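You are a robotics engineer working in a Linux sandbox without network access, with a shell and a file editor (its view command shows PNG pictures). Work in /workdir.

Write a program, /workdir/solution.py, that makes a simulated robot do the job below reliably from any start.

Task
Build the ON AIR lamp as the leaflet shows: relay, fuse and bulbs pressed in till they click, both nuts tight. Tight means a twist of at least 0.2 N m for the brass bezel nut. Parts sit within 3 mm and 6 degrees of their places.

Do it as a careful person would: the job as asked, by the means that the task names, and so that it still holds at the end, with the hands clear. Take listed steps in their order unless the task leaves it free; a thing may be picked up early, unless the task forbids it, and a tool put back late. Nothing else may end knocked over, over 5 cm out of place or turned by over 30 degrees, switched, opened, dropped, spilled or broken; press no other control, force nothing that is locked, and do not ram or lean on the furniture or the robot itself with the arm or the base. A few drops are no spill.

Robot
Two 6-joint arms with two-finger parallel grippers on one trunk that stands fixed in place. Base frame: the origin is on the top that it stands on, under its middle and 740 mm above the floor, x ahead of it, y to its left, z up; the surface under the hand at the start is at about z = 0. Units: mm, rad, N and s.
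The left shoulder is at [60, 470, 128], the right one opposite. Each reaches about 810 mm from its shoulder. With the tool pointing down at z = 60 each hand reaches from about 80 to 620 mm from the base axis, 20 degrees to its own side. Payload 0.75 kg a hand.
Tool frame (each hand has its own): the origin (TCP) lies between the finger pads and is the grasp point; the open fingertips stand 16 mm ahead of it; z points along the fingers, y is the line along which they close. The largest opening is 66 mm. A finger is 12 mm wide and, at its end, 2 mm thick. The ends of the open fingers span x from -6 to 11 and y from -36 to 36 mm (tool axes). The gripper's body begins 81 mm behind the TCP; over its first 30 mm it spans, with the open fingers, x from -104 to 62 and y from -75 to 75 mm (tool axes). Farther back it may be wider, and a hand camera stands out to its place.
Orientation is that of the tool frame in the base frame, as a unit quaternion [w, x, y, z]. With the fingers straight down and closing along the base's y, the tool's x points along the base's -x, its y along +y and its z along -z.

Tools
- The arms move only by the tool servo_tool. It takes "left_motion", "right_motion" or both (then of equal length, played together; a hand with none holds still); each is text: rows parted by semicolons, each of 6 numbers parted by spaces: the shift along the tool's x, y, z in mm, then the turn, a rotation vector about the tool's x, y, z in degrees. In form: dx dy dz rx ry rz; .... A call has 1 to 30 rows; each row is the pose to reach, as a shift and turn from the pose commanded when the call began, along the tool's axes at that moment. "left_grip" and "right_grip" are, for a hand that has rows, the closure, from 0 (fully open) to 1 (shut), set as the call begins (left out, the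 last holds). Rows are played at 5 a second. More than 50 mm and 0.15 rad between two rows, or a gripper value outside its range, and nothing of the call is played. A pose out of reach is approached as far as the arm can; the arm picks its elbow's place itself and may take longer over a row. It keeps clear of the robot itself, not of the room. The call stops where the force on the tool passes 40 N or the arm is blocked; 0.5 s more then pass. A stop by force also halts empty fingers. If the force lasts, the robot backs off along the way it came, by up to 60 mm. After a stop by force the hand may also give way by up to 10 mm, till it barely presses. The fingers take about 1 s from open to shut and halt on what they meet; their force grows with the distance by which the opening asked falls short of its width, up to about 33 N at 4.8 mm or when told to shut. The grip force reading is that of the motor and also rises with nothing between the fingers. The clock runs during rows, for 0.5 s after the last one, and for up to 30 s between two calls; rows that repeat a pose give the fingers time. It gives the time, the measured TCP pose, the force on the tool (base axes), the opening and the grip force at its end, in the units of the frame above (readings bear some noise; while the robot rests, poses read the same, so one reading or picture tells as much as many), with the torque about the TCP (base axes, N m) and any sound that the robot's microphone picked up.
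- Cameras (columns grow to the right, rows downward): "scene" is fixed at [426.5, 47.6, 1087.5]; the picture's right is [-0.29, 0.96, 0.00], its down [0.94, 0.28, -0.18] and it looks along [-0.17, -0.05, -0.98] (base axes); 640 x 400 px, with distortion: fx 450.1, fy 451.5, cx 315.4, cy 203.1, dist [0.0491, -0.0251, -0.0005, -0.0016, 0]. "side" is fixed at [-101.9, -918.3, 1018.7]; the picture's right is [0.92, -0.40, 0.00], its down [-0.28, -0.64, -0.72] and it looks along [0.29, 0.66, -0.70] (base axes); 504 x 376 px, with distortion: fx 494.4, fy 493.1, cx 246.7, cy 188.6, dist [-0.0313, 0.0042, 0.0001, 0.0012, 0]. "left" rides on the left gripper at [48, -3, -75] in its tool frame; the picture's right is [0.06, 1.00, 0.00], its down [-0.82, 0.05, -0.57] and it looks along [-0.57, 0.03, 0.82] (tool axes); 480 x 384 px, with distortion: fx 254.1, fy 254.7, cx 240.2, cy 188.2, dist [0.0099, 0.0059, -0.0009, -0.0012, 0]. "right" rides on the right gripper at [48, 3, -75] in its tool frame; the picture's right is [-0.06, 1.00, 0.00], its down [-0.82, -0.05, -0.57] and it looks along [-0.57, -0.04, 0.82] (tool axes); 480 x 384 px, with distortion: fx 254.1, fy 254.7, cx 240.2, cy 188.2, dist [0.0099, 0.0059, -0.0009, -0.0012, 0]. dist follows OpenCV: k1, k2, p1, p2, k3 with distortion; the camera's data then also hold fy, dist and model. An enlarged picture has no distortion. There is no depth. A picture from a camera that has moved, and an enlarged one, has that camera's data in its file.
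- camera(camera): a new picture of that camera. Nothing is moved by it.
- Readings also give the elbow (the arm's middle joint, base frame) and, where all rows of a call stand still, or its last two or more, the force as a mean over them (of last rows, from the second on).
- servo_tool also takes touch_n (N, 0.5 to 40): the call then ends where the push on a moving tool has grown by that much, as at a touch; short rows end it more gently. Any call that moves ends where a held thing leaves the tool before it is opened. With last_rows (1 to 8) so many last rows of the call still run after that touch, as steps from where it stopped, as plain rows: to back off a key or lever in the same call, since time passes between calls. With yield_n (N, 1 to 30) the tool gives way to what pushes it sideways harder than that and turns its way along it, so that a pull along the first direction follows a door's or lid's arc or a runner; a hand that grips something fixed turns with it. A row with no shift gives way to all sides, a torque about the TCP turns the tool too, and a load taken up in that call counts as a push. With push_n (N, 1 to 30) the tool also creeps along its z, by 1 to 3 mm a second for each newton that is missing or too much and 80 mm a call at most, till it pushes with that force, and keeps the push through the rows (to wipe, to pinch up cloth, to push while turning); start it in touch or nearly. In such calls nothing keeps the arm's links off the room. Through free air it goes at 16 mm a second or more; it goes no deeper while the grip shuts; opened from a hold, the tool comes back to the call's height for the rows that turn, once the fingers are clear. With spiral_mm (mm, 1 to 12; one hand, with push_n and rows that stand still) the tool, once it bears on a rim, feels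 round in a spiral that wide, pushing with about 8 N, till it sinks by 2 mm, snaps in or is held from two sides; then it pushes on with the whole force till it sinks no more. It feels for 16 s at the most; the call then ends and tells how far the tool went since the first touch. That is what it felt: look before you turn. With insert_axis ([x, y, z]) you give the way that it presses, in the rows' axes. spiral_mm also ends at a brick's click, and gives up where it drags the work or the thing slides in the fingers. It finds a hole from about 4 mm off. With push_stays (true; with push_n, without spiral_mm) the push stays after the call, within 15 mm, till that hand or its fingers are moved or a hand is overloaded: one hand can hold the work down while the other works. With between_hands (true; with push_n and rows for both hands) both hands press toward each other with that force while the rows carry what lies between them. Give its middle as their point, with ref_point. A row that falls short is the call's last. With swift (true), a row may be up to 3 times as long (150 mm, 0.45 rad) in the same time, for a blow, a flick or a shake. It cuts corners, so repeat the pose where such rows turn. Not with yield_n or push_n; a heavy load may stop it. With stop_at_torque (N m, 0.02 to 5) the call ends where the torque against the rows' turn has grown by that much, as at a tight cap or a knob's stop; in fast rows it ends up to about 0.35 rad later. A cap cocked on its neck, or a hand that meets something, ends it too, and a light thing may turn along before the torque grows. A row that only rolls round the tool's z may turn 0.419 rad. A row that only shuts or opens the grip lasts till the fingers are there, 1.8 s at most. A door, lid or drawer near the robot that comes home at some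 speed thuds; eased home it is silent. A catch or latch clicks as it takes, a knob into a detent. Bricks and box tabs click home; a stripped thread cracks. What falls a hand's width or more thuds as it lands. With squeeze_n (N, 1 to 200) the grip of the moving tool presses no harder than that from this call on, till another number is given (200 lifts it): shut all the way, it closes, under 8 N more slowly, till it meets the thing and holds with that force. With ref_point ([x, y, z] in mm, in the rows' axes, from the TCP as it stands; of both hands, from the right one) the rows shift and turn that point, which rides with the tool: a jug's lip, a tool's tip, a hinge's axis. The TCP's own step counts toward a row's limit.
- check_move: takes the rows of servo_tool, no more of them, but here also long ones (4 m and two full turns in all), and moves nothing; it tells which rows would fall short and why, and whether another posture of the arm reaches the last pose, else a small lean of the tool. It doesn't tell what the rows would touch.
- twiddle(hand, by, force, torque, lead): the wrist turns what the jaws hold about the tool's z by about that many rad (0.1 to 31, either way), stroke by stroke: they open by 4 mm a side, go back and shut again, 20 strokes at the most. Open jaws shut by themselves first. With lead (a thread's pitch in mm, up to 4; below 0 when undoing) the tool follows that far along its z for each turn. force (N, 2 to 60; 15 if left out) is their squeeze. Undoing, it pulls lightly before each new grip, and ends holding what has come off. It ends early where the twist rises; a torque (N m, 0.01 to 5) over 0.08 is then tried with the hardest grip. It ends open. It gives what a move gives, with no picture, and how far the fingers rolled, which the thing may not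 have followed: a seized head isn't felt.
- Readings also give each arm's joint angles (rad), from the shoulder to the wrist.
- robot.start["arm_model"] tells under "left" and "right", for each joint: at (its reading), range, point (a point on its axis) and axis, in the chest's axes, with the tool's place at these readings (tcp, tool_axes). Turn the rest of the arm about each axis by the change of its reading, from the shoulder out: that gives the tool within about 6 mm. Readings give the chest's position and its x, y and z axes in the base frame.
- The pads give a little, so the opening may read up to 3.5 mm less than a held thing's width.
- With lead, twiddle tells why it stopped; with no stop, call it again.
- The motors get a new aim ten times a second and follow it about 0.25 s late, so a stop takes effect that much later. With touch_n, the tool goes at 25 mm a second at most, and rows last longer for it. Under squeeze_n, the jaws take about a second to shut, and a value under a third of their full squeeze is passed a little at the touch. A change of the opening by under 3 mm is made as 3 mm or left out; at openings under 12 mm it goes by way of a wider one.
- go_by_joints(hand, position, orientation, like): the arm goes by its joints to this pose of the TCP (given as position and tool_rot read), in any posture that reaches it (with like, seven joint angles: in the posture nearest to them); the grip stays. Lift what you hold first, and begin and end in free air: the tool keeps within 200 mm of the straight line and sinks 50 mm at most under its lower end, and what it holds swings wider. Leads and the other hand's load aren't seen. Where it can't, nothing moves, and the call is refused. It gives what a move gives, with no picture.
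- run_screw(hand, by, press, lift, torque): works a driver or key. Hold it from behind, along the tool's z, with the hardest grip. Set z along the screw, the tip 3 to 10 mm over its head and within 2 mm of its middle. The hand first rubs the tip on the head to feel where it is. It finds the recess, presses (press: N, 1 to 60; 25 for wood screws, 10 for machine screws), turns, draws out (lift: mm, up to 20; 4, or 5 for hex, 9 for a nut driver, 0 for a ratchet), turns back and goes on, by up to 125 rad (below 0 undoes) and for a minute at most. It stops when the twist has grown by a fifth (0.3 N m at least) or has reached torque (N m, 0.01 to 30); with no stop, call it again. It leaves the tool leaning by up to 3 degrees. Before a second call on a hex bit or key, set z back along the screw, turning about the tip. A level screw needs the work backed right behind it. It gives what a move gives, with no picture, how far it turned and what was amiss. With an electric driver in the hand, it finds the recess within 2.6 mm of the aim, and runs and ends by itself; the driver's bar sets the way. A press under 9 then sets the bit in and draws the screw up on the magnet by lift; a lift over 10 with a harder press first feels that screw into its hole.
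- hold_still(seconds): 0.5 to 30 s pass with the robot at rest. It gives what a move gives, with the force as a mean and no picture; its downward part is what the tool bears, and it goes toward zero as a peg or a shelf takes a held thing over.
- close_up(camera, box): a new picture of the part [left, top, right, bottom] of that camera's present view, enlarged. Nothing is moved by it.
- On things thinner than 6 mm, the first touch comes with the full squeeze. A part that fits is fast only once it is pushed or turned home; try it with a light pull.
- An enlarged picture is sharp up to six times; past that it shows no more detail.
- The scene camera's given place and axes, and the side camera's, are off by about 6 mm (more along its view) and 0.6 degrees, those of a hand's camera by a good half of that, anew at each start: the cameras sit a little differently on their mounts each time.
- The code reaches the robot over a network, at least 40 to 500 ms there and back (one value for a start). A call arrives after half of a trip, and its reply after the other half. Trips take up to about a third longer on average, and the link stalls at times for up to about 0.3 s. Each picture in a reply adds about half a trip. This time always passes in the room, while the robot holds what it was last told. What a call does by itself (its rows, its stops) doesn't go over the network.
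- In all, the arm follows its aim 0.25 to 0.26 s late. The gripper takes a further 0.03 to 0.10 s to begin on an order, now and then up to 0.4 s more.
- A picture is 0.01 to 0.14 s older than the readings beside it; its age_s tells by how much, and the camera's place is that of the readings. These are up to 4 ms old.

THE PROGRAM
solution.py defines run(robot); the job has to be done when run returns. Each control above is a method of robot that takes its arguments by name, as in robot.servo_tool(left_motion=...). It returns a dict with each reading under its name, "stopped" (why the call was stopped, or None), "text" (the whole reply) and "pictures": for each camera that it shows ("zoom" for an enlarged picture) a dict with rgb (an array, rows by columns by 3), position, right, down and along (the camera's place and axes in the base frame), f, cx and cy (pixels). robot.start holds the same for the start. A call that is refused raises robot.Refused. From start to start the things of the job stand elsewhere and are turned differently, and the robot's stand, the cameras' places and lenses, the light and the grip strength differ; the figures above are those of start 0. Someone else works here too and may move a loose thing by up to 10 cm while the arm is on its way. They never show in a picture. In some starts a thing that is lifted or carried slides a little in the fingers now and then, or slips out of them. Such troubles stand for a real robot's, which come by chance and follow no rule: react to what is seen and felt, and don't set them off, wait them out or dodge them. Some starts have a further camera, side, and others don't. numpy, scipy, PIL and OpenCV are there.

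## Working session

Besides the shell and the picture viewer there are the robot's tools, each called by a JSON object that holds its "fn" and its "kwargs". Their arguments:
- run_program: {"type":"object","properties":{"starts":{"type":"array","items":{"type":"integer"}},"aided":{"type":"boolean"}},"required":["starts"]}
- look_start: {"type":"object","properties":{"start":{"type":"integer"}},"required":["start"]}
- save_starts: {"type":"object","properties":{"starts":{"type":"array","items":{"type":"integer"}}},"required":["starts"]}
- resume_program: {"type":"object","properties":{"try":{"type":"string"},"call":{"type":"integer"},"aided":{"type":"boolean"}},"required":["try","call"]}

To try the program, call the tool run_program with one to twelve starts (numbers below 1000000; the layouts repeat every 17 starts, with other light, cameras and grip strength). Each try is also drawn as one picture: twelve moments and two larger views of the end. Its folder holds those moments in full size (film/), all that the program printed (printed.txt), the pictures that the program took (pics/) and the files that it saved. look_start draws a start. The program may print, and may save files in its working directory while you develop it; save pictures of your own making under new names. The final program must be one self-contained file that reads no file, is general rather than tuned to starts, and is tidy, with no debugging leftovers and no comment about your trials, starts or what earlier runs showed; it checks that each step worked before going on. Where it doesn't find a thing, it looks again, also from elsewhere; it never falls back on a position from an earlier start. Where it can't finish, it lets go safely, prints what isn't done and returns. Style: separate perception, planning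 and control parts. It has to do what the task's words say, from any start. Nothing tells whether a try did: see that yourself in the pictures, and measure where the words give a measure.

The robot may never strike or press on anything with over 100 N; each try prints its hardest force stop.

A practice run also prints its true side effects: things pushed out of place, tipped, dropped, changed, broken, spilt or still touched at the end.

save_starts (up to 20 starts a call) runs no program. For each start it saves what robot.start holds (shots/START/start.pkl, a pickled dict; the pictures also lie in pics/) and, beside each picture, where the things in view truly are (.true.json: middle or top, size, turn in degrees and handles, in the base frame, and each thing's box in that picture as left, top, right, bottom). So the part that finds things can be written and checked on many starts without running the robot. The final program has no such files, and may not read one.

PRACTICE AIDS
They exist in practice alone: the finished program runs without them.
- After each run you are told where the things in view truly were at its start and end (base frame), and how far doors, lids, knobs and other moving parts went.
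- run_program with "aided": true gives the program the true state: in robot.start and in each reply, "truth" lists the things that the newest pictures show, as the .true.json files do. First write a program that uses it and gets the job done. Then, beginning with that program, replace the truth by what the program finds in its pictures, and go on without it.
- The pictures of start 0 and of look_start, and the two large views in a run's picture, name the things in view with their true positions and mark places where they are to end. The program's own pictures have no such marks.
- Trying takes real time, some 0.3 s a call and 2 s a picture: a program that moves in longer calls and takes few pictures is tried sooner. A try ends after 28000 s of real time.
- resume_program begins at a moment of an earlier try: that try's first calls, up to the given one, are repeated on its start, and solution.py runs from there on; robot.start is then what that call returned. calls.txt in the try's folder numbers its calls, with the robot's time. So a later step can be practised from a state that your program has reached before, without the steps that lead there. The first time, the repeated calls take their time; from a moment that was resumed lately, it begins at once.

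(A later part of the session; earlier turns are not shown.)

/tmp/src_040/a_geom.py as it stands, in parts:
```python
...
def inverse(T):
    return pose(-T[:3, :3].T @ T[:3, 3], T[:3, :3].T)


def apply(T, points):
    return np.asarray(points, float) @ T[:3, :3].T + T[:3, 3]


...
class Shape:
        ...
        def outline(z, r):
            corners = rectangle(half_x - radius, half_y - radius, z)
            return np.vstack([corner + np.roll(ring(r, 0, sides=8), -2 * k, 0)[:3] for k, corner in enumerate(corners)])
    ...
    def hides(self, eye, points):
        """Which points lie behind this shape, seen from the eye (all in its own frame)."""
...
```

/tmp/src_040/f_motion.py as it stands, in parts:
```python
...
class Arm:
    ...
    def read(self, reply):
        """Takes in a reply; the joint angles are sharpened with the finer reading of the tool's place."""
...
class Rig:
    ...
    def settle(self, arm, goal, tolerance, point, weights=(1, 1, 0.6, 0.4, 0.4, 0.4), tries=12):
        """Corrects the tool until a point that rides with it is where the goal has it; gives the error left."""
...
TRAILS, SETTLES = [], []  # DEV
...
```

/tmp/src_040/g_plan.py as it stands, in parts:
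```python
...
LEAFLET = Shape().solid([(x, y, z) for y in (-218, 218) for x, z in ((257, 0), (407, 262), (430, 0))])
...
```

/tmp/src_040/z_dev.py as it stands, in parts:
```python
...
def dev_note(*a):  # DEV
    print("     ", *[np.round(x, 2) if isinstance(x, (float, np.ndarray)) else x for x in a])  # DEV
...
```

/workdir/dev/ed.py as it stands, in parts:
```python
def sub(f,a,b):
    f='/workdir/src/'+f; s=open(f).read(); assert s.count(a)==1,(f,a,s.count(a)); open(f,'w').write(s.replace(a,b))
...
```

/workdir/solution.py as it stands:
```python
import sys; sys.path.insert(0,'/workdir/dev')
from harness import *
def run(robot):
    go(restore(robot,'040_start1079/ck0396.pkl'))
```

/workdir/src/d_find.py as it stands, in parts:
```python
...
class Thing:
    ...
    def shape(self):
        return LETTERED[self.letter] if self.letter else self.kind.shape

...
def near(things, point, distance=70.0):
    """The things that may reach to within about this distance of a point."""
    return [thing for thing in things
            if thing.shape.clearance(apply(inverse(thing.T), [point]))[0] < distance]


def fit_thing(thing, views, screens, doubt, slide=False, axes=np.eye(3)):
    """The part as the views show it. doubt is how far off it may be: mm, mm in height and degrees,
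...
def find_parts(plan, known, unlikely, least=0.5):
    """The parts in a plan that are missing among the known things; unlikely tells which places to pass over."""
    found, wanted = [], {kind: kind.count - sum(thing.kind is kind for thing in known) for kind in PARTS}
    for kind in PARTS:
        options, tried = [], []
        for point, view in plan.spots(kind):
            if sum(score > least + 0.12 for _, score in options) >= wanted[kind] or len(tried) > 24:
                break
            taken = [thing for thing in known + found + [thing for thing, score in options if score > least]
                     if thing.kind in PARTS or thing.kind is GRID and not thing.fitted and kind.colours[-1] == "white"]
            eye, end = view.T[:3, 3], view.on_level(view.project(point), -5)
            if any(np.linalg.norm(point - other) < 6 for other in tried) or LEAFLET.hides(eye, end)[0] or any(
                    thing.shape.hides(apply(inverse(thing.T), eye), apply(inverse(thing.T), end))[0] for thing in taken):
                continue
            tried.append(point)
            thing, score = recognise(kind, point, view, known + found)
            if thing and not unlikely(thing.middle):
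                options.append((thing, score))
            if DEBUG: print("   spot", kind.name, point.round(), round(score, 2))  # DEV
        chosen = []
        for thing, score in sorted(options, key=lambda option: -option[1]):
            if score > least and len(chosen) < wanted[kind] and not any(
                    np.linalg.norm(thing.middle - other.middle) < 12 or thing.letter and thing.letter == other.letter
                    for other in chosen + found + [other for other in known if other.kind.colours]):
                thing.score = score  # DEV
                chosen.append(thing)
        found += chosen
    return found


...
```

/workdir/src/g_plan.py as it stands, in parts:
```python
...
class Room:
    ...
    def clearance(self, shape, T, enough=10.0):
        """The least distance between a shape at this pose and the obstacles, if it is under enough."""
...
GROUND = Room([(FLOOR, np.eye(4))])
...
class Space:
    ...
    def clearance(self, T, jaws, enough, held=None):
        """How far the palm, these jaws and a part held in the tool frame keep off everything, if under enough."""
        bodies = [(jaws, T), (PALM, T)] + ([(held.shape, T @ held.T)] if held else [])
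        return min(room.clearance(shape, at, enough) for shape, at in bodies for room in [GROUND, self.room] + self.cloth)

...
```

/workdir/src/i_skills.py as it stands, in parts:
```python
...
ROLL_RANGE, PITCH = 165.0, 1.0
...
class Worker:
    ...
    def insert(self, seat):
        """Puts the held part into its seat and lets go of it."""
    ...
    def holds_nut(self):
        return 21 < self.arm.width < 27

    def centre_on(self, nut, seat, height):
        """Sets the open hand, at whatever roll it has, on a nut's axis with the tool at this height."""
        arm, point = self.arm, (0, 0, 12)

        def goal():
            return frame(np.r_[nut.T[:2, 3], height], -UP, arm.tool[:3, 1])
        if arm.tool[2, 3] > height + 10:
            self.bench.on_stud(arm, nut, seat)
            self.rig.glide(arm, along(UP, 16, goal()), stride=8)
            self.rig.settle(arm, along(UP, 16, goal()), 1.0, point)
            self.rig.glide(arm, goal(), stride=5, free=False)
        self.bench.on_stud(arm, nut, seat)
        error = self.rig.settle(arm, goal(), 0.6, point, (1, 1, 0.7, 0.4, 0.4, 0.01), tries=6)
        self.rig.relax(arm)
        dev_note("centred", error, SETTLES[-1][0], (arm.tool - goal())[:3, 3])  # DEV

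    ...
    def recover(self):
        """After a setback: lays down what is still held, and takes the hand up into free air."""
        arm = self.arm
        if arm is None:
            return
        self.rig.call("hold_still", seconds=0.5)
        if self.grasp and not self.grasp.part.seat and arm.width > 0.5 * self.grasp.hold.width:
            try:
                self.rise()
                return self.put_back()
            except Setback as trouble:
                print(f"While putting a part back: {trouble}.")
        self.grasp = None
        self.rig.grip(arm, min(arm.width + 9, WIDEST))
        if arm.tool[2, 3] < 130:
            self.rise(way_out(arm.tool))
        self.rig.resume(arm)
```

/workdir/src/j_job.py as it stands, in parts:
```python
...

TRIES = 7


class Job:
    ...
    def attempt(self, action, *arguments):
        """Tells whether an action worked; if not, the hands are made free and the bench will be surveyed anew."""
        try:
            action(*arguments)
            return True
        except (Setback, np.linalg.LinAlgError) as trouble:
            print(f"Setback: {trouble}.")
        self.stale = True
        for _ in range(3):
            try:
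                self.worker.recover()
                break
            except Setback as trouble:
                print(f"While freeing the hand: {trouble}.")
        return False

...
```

```bash
cd /workdir; cat dev/build.py; python dev/build.py; wc solution.py; sed -n 1,215p solution.py; grep -n -i -E "dev|debug|open\(|pickle|truth|start [0-9]|trial" solution.py; awk 'length>120' solution.py
```

```text
import sys
ORDER='a_geom c_kit b_vision d_find h_bench g_plan e_arm f_motion i_skills j_job'.split()
if len(sys.argv)>1 and sys.argv[1]=='dev':
    open('/workdir/solution.py','w').write("import sys; sys.path.insert(0,'/workdir/dev')\nfrom harness import *\ndef run(robot):\n    whole(robot)\n")
else:
    import re
    s=''.join(l for f in ORDER for l in open(f'/workdir/src/{f}.py') if not l.rstrip().endswith('# DEV'))
    s=re.sub(r'\n{4,}','\n\n\n',s).rstrip()+'\n'
    open(sys.argv[1] if len(sys.argv)>1 else '/workdir/solution.py','w').write(s); print(s.count('\n'),'lines')
2631 lines
  2631  15886 130317 solution.py
import contextlib
import functools
import itertools

import cv2
import numpy as np
from scipy.spatial import ConvexHull
from scipy.spatial.transform import Rotation

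# ======================================================================================
# Geometry: poses are 4 x 4 matrices, lengths in mm, angles in degrees unless noted.
# ======================================================================================

UP = np.array([0.0, 0.0, 1.0])


def unit(v):
    return v / np.maximum(np.linalg.norm(v, axis=-1, keepdims=True), 1e-12)


def pose(position=(0, 0, 0), rotation=None):
    T = np.eye(4)
    T[:3, 3] = position
    if rotation is not None:
        T[:3, :3] = rotation
    return T


def shift(x=0.0, y=0.0, z=0.0):
    return pose((x, y, z))


def turn(x=0.0, y=0.0, z=0.0):
    """The pose that turns by a rotation vector."""
    return pose(rotation=Rotation.from_rotvec([x, y, z], degrees=True).as_matrix())


def from_vector(v):
    """Three shifts and a rotation vector as a pose."""
    return shift(*v[:3]) @ turn(*v[3:6])


def to_vector(T):
    return np.r_[T[:3, 3], Rotation.from_matrix(T[:3, :3]).as_rotvec(degrees=True)]


def inverse(T):
    return pose(-T[:3, :3].T @ T[:3, 3], T[:3, :3].T)


def apply(T, points):
    return np.asarray(points, float) @ T[:3, :3].T + T[:3, 3]


def moved(T, v):
    """T shifted and turned about its own origin by a six-vector in the outer axes."""
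    return pose(T[:3, 3] + v[:3], turn(*v[3:6])[:3, :3] @ T[:3, :3])


def difference(goal, T):
    """The six-vector with which moved() takes T to goal."""
    return np.r_[goal[:3, 3] - T[:3, 3], to_vector(goal @ inverse(T))[3:]]


def frame(position, z_axis, y_hint):
    """The pose with this z axis whose y axis is nearest to the hint."""
    z = unit(np.asarray(z_axis, float))
    x = unit(np.cross(y_hint, z))
    return pose(position, np.stack([x, np.cross(z, x), z], 1))


def angle_between(a, b):
    return float(np.degrees(np.arccos(np.clip(unit(a) @ unit(b), -1, 1))))


def heading(v):
    return float(np.degrees(np.arctan2(v[1], v[0])))


def level(T):
    """A pose without its height and its tilt."""
    return shift(*T[:2, 3]) @ turn(z=heading(T[:3, 0]))


def ring(radius, z, centre=(0, 0), sides=24):
    a = np.arange(sides) * 2 * np.pi / sides
    return np.stack([centre[0] + radius * np.cos(a), centre[1] + radius * np.sin(a), np.full(sides, z)], 1)


def rectangle(half_x, half_y, z, centre=(0, 0)):
    return np.array([[centre[0] + i * half_x, centre[1] + j * half_y, z]
                     for i, j in ((1, 1), (-1, 1), (-1, -1), (1, -1))], float)


SHARP, SMOOTH, INNER = 0, 1, 2  # An edge shows always, only on the outline, or only within it.


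class Shape:
    """A rigid thing as convex solids and the edges that a camera can see on them."""

    def __init__(self):
        self.corners, self.planes, self._edges = [], [], []

    def solid(self, corners):
        corners = np.asarray(corners, float)
        self.corners.append(corners)
        self.planes.append(np.unique(ConvexHull(corners).equations.round(6), axis=0))
        return self

    def edge(self, a, b, normal_1, normal_2, style=SHARP):
        """An edge between two faces."""
        self._edges.append(np.r_[a, b, normal_1, normal_2, style])
        return self

    def mark(self, outline, normal=UP):
        """A closed line on a face: the rim of a hole, or a print."""
        for a, b in zip(outline, np.roll(outline, -1, 0)):
            self.edge(a, b, normal, normal)
        return self

    def stack(self, outlines, upright=SHARP, ends=SHARP):
        """A convex solid through level outlines, listed from the bottom up."""
        self.solid(np.vstack(outlines))
        following = [np.roll(o, -1, 0) for o in outlines]
        sides = [unit(np.cross(following[k] - outlines[k], outlines[k + 1] - outlines[k]))
                 for k in range(len(outlines) - 1)]
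        faces = [np.tile(-UP, (len(outlines[0]), 1))] + sides + [np.tile(UP, (len(outlines[0]), 1))]
        for k, outline in enumerate(outlines):
            for i, corner in enumerate(outline):
                self.edge(corner, following[k][i], faces[k][i], faces[k + 1][i], SMOOTH if 0 < k < len(sides) else ends)
                if k < len(sides):
                    self.edge(corner, outlines[k + 1][i], sides[k][i - 1], sides[k][i], upright)
        return self

    def rounded(self, half_x, half_y, z0, z1, radius):
        """A box with rounded edges."""
        def outline(z, r):
            corners = rectangle(half_x - radius, half_y - radius, z)
            return np.vstack([corner + np.roll(ring(r, 0, sides=8), -2 * k, 0)[:3] for k, corner in enumerate(corners)])
        steps = ((0, 0.05), (0.3, 0.7), (1, 1))
        self.stack([outline(z0 + radius * rise, radius * share) for rise, share in steps]
                   + [outline(z1 - radius * rise, radius * share) for rise, share in steps[::-1]], SMOOTH, SMOOTH)
        inset = 0.28 * radius
        for edge in Shape().box(half_x - inset, half_y - inset, z0 + inset, z1 - inset).edges:
            step = radius * unit(edge[3:6] - edge[:3])
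            self.edge(edge[:3] + step, edge[3:6] - step, edge[6:9], edge[9:12], INNER)
        return self

    def box(self, half_x, half_y, z0, z1, centre=(0, 0)):
        return self.stack([rectangle(half_x, half_y, z, centre) for z in (z0, z1)])

    def lathe(self, profile, centre=(0, 0), sides=24):
        """A solid of revolution through (radius, z) pairs."""
        return self.stack([ring(r, z, centre, sides) for r, z in profile], SMOOTH)

    def block(self, xs, ys, zs):
        """A solid without visible edges, between these bounds."""
        return self.solid(list(itertools.product(xs, ys, zs)))

    def edges(self):
        return np.array(self._edges)

    def cloud(self):
        """Points along the creases of the solids, for collision tests."""
        points = []
        for corners in self.corners:
            hull = ConvexHull(corners)
            points.append(corners[hull.vertices])
            for face, others in enumerate(hull.neighbors):
                for k, other in enumerate(others):
                    if face < other and hull.equations[face, :3] @ hull.equations[other, :3] < 0.9:
                        a, b = corners[np.delete(hull.simplices[face], k)]
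                        count = int(min(np.linalg.norm(b - a) / 3, 10 + np.linalg.norm(b - a) / 12))
                        points.append(np.linspace(a, b, count + 2)[1:-1])
        return np.vstack(points)

    def hides(self, eye, points):
        """Which points lie behind this shape, seen from the eye (all in its own frame)."""
        hidden = np.zeros(len(points), bool)
        rays = points - eye
        end = 1 - 0.4 / np.maximum(np.linalg.norm(rays, axis=1), 1e-6)
        for planes in self.planes:
            start = planes[:, :3] @ eye + planes[:, 3] + 0.03
            slope = rays @ planes[:, :3].T
            slope[np.abs(slope) < 1e-9] = 1e-9
            t = -start / slope
            enter = np.where(slope < 0, t, 0).max(1)
            hidden |= enter < np.minimum(np.where(slope > 0, t, 1).min(1), end)
        return hidden

    def clearance(self, points):
        """Lower bound of each point's distance from this shape; negative inside."""
        return np.min([(points @ p[:, :3].T + p[:, 3]).max(1) for p in self.planes], axis=0)


# ======================================================================================
# The kit. The world frame lies on the table under the middle of the lamp's base: x points
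# away from the reader of the letters, y along the lamp toward the O, z up.
# ======================================================================================

MAT_TOP, BASE_TOP, STUD_TOP, HOLDER_TOP = 10.0, 26.0, 92.0, 24.0
MAT_CENTRE, MAT_HALF, MAT_COLOUR = (85.0, 0.0), (160.0, 400.0), (0.8, 1.0, 0.85)
STUDS = (158.0, -158.0)
CELLS = (120.0, 72.0, 24.0, -24.0, -72.0, -120.0)
LETTER_CELLS = {"O": 120.0, "N": 72.0, "A": -24.0, "I": -72.0, "R": -120.0}
RELAY_SOCKET, FUSE_SOCKET = (12.0, 24.0), (-14.0, 24.0)
HOLDERS = [(185.0, side * y) for side in (1, -1) for y in (260.0, 310.0, 360.0)]
RELAY_HOLDER = (120.0, 235.0)
RAILS = ((203.0, 96.0), (203.0, -96.0))
LEAFLET = Shape().solid([(x, y, z) for y in (-218, 218) for x, z in ((257, 0), (407, 262), (430, 0))])
FLOOR = Shape().block((-400, 500), (-900, 900), (-50, 0)).block(
    *[(c - h, c + h) for c, h in zip(MAT_CENTRE, MAT_HALF)], (-10, MAT_TOP))

                    thing.shape.hides(apply(inverse(thing.T), eye), apply(inverse(thing.T), end))[0] for thing in taken):
        options = [fit_thing(nut, [view], screens, (reach, reach, 0.5, 0.3, 0.3, 0.3), reach > 2) for reach in (1.5, 4.0)]
        return min(room.clearance(shape, at, enough) for shape, at in bodies for room in [GROUND, self.room] + self.cloth)
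        for thing in dict.fromkeys(thing for reach in (25, 50, 100) for at in points for thing in near(loose, at, reach)):
        while self.holds_nut() and arm.roll < ROLL_RANGE + 3 and len(twists) < 14 and twists[-1] > 0.6 * max(twists) - 0.03:
```

```bash
cd /workdir; cat > dev/lint.py <<'E'
import ast,sys,builtins,re,symtable
src=open('/workdir/solution.py').read(); tree=ast.parse(src)
names=[n.id for n in ast.walk(tree) if isinstance(n,ast.Name) and isinstance(n.ctx,ast.Load)]
attrs=[n.attr for n in ast.walk(tree) if isinstance(n,ast.Attribute) and isinstance(n.ctx,ast.Load)]
top=set()
for n in tree.body:
    if isinstance(n,(ast.FunctionDef,ast.ClassDef)): top.add(n.name)
    elif isinstance(n,ast.Assign):
        for t in n.targets: top|={x.id for x in ast.walk(t) if isinstance(x,ast.Name)}
    elif isinstance(n,(ast.Import,ast.ImportFrom)): top|={(a.asname or a.name).split('.')[0] for a in n.names}
print('unused top',sorted(top-set(names)-{'run'}))
for c in tree.body:
    if isinstance(c,ast.ClassDef):
        for f in c.body:
            if isinstance(f,ast.FunctionDef) and not f.name.startswith('__') and f.name not in attrs: print('unused method',c.name,f.name)
stored={n.attr for n in ast.walk(tree) if isinstance(n,ast.Attribute) and isinstance(n.ctx,ast.Store)}
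print('attrs never read',stored-set(attrs))
def walk(t):
    for s in t.get_symbols():
        if t.get_type()=='function':
            if s.is_global() and s.get_name() not in top and not hasattr(builtins,s.get_name()): print('undefined',t.get_name(),s.get_name())
    for c in t.get_children(): walk(c)
walk(symtable.symtable(src,'s','exec'))
for f in ast.walk(tree):
    if isinstance(f,ast.FunctionDef):
        st={n.id for n in ast.walk(f) if isinstance(n,ast.Name) and isinstance(n.ctx,ast.Store)}|{a.arg for a in f.args.args}
        ld={n.id for n in ast.walk(f) if isinstance(n,ast.Name) and isinstance(n.ctx,ast.Load)}
        u=st-ld-{'_','self'}
        if u: print('unused local',f.name,u)
E
python dev/lint.py
```

```text
unused top []
attrs never read {'outline', 'force'}
unused local without_holes {'count'}
unused local centre_on {'error'}
```

```bash
cd /workdir; grep -n "def without_holes" -B8 -A12 src/d_find.py; grep -n "outline" src/b_vision.py; grep -n "\.force" src/*.py | grep -v DEV; head -5 src/a_geom.py; cat dev/core.py
```

```text
135-                bright = np.sqrt(self.rgb.min(2).astype(np.float32))
136-                merit = cv2.GaussianBlur(bright, (0, 0), 4) - 0.5 * cv2.GaussianBlur(bright, (0, 0), 12)
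137-            peaks = (merit >= cv2.dilate(merit, np.ones((15, 15)))) & (depth > least) & (depth < most)
138-            found += [(merit[i, j], np.r_[self.low + (i, j), self.z], self.views[self.source[i, j]])
139-                      for i, j in np.argwhere(peaks)]
140-        return [spot[1:] for spot in sorted(found, key=lambda spot: -spot[0])]
141-
142-
143:def without_holes(mask, largest):
144-    count, labels, stats, _ = cv2.connectedComponentsWithStats(1 - mask, connectivity=4)
145-    return mask | (stats[:, cv2.CC_STAT_AREA] < largest)[labels].astype(np.uint8)
146-
147-
148-def coloured(rgb, colour, level):
149-    """Which pixels have this colour; level is the brightness of the ground in that picture."""
150-    r, g, b = np.moveaxis(rgb.astype(np.float32) + 3, -1, 0)
151-    return {"red": lambda: (r > 2.1 * g) & (r > 2.0 * b) & (g < 1.45 * b),
152-            "orange": lambda: ((r > 1.22 * g) | (r > 250)) & (g > 1.3 * b) & (g < 2.7 * b) & (r > 1.7 * b),
153-            "brass": lambda: (r > 0.9 * g) & (r < 1.65 * g) & (g > 1.4 * b),
154-            "teal": lambda: (g > 1.4 * r) & (b > 1.55 * r) & (b < 1.4 * g),
155-            "blue": lambda: (b > 1.6 * r) & (b > 1.3 * g),
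94:        outline = front_1 * front_2 < 0
95:        index = np.flatnonzero(np.choose(edges[:, 12].astype(int), [np.maximum(front_1, front_2) > 0.05, outline,
110:        self.outline = outline[self.index]
src/f_motion.py:71:        self.force = np.array(reply[self.name + "_wrist_force"], float)
import contextlib
import functools
import itertools

import cv2
import sys,glob,pickle,os,time; sys.path.insert(0,'/workdir/dev')
for _f in sorted(glob.glob('/workdir/src/*.py')): exec(compile(open(_f).read(),_f,'exec'))
np.set_printoptions(precision=2,suppress=True,linewidth=170)
def draw(entries,scale=1,gamma=False):
    out={}
    for e in entries:
        v=e[0]; rgb=(np.sqrt(v.rgb/255.)*255).astype(np.uint8) if gamma else v.rgb
        im=out.setdefault(id(v),cv2.resize(rgb,None,fx=scale,fy=scale,interpolation=cv2.INTER_CUBIC))
        t=Trace(*e,spacing=6/scale)
        for u,w in (t.pixels+0.5)*scale-0.5:
            cv2.circle(im,(int(round(u*16)),int(round(w*16))),10,(255,0,255),-1,cv2.LINE_AA,4)
    return [np.ascontiguousarray(i[:,:,::-1]) for i in out.values()]
from mont import mont
```

```bash
cd /workdir; cat > /tmp/e5.py <<'E'
import sys; sys.path.insert(0,'/workdir/dev')
from ed import *
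sub('a_geom.py','import contextlib\n','''"""Builds the ON AIR lamp: relay and fuse, bulbs, grid, letter lenses, bezel, and the two nuts.

Perception fits the kit's shapes to the edges in the pictures, both to find the parts and to learn where
the soft arms truly are. Planning chooses holds and free ways. Control moves the arms and does the steps;
each step is checked by sight, sound or feel, and after a setback the bench is looked over anew.
"""
import contextlib
''')
sub('d_find.py','    count, labels, stats, _ =','    _, labels, stats, _ =')
sub('b_vision.py','        self.outline = outline[self.index]\n','')
sub('f_motion.py','"_wrist_force"], float)\n','"_wrist_force"], float)  # DEV\n')
sub('i_skills.py','''        error = self.rig.settle(arm, goal(), 0.6, point''','''        self.rig.settle(arm, goal(), 0.6, point''')
sub('i_skills.py','dev_note("centred", error, SETTLES[-1][0],','dev_note("centred", SETTLES[-1][1], SETTLES[-1][0],')
sub('d_find.py','''            if any(np.linalg.norm(point - other) < 6 for other in tried) or LEAFLET.hides(eye, end)[0] or any(
                    thing.shape.hides(apply(inverse(thing.T), eye), apply(inverse(thing.T), end))[0] for thing in taken):
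                continue
''','''            covers = [(LEAFLET, np.eye(4))] + [(thing.shape, inverse(thing.T)) for thing in taken]
            if any(np.linalg.norm(point - other) < 6 for other in tried) or any(
                    shape.hides(apply(T, eye), apply(T, end))[0] for shape, T in covers):
                continue
''')
sub('h_bench.py','''        options = [fit_thing(nut, [view], screens, (reach, reach, 0.5, 0.3, 0.3, 0.3), reach > 2) for reach in (1.5, 4.0)]
''','''        options = [fit_thing(nut, [view], screens, (reach, reach, 0.5, 0.3, 0.3, 0.3), reach > 2)
                   for reach in (1.5, 4.0)]
''')
sub('g_plan.py','''        return min(room.clearance(shape, at, enough) for shape, at in bodies for room in [GROUND, self.room] + self.cloth)
''','''        rooms = [GROUND, self.room] + self.cloth
        return min(room.clearance(shape, at, enough) for shape, at in bodies for room in rooms)
''')
sub('i_skills.py','''        for thing in dict.fromkeys(thing for reach in (25, 50, 100) for at in points for thing in near(loose, at, reach)):
''','''        nearest = [thing for reach in (25, 50, 100) for point in points for thing in near(loose, point, reach)]
        for thing in dict.fromkeys(nearest):
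''')
sub('i_skills.py','''        while self.holds_nut() and arm.roll < ROLL_RANGE + 3 and len(twists) < 14 and twists[-1] > 0.6 * max(twists) - 0.03:
''','''        while self.holds_nut() and arm.roll < ROLL_RANGE + 3 and len(twists) < 14 \\
                and twists[-1] > 0.6 * max(twists) - 0.03:
''')
sub('j_job.py','''TRIES = 7
''','''TRIES = 7
TROUBLES = (Setback, ValueError, IndexError, QhullError, cv2.error)  # All but the first: a fit that broke down.
''')
sub('j_job.py','except (Setback, np.linalg.LinAlgError) as trouble:\n            print(f"Setback: {trouble}.")\n','except TROUBLES as trouble:\n            print(f"Setback: {trouble}.")\n            if not isinstance(trouble, Setback): import traceback; print(traceback.format_exc())  # DEV\n')
sub('j_job.py','except Setback as trouble:\n                print(f"While freeing','except TROUBLES as trouble:\n                print(f"While freeing')
sub('a_geom.py','import ConvexHull','import ConvexHull, QhullError')
E
python /tmp/e5.py; python dev/build.py; python dev/lint.py; awk 'length>120' solution.py; python -c "
import solution; print('ok')"; rm -rf __pycache__; cp solution.py /tmp/sol_043.py; cp -r src /tmp/src_043
```

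```text
2641 lines
unused top []
attrs never read set()
ok
```

```bash
cd /workdir; ls; wc -l solution.py; cmp solution.py /tmp/sol_043.py && echo same; python dev/lint.py; head -40 solution.py
```

```text
dev
pics
runs
shots
solution.py
src
src_old
start0
view
2641 solution.py
same
unused top []
attrs never read set()
"""Builds the ON AIR lamp: relay and fuse, bulbs, grid, letter lenses, bezel, and the two nuts.

Perception fits the kit's shapes to the edges in the pictures, both to find the parts and to learn where
the soft arms truly are. Planning chooses holds and free ways. Control moves the arms and does the steps;
each step is checked by sight, sound or feel, and after a setback the bench is looked over anew.
"""
import contextlib
import functools
import itertools

import cv2
import numpy as np
from scipy.spatial import ConvexHull, QhullError
from scipy.spatial.transform import Rotation

# ======================================================================================
# Geometry: poses are 4 x 4 matrices, lengths in mm, angles in degrees unless noted.
# ======================================================================================

UP = np.array([0.0, 0.0, 1.0])


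def unit(v):
    return v / np.maximum(np.linalg.norm(v, axis=-1, keepdims=True), 1e-12)


def pose(position=(0, 0, 0), rotation=None):
    T = np.eye(4)
    T[:3, 3] = position
    if rotation is not None:
        T[:3, :3] = rotation
    return T


def shift(x=0.0, y=0.0, z=0.0):
    return pose((x, y, z))


def turn(x=0.0, y=0.0, z=0.0):
    """The pose that turns by a rotation vector."""
```

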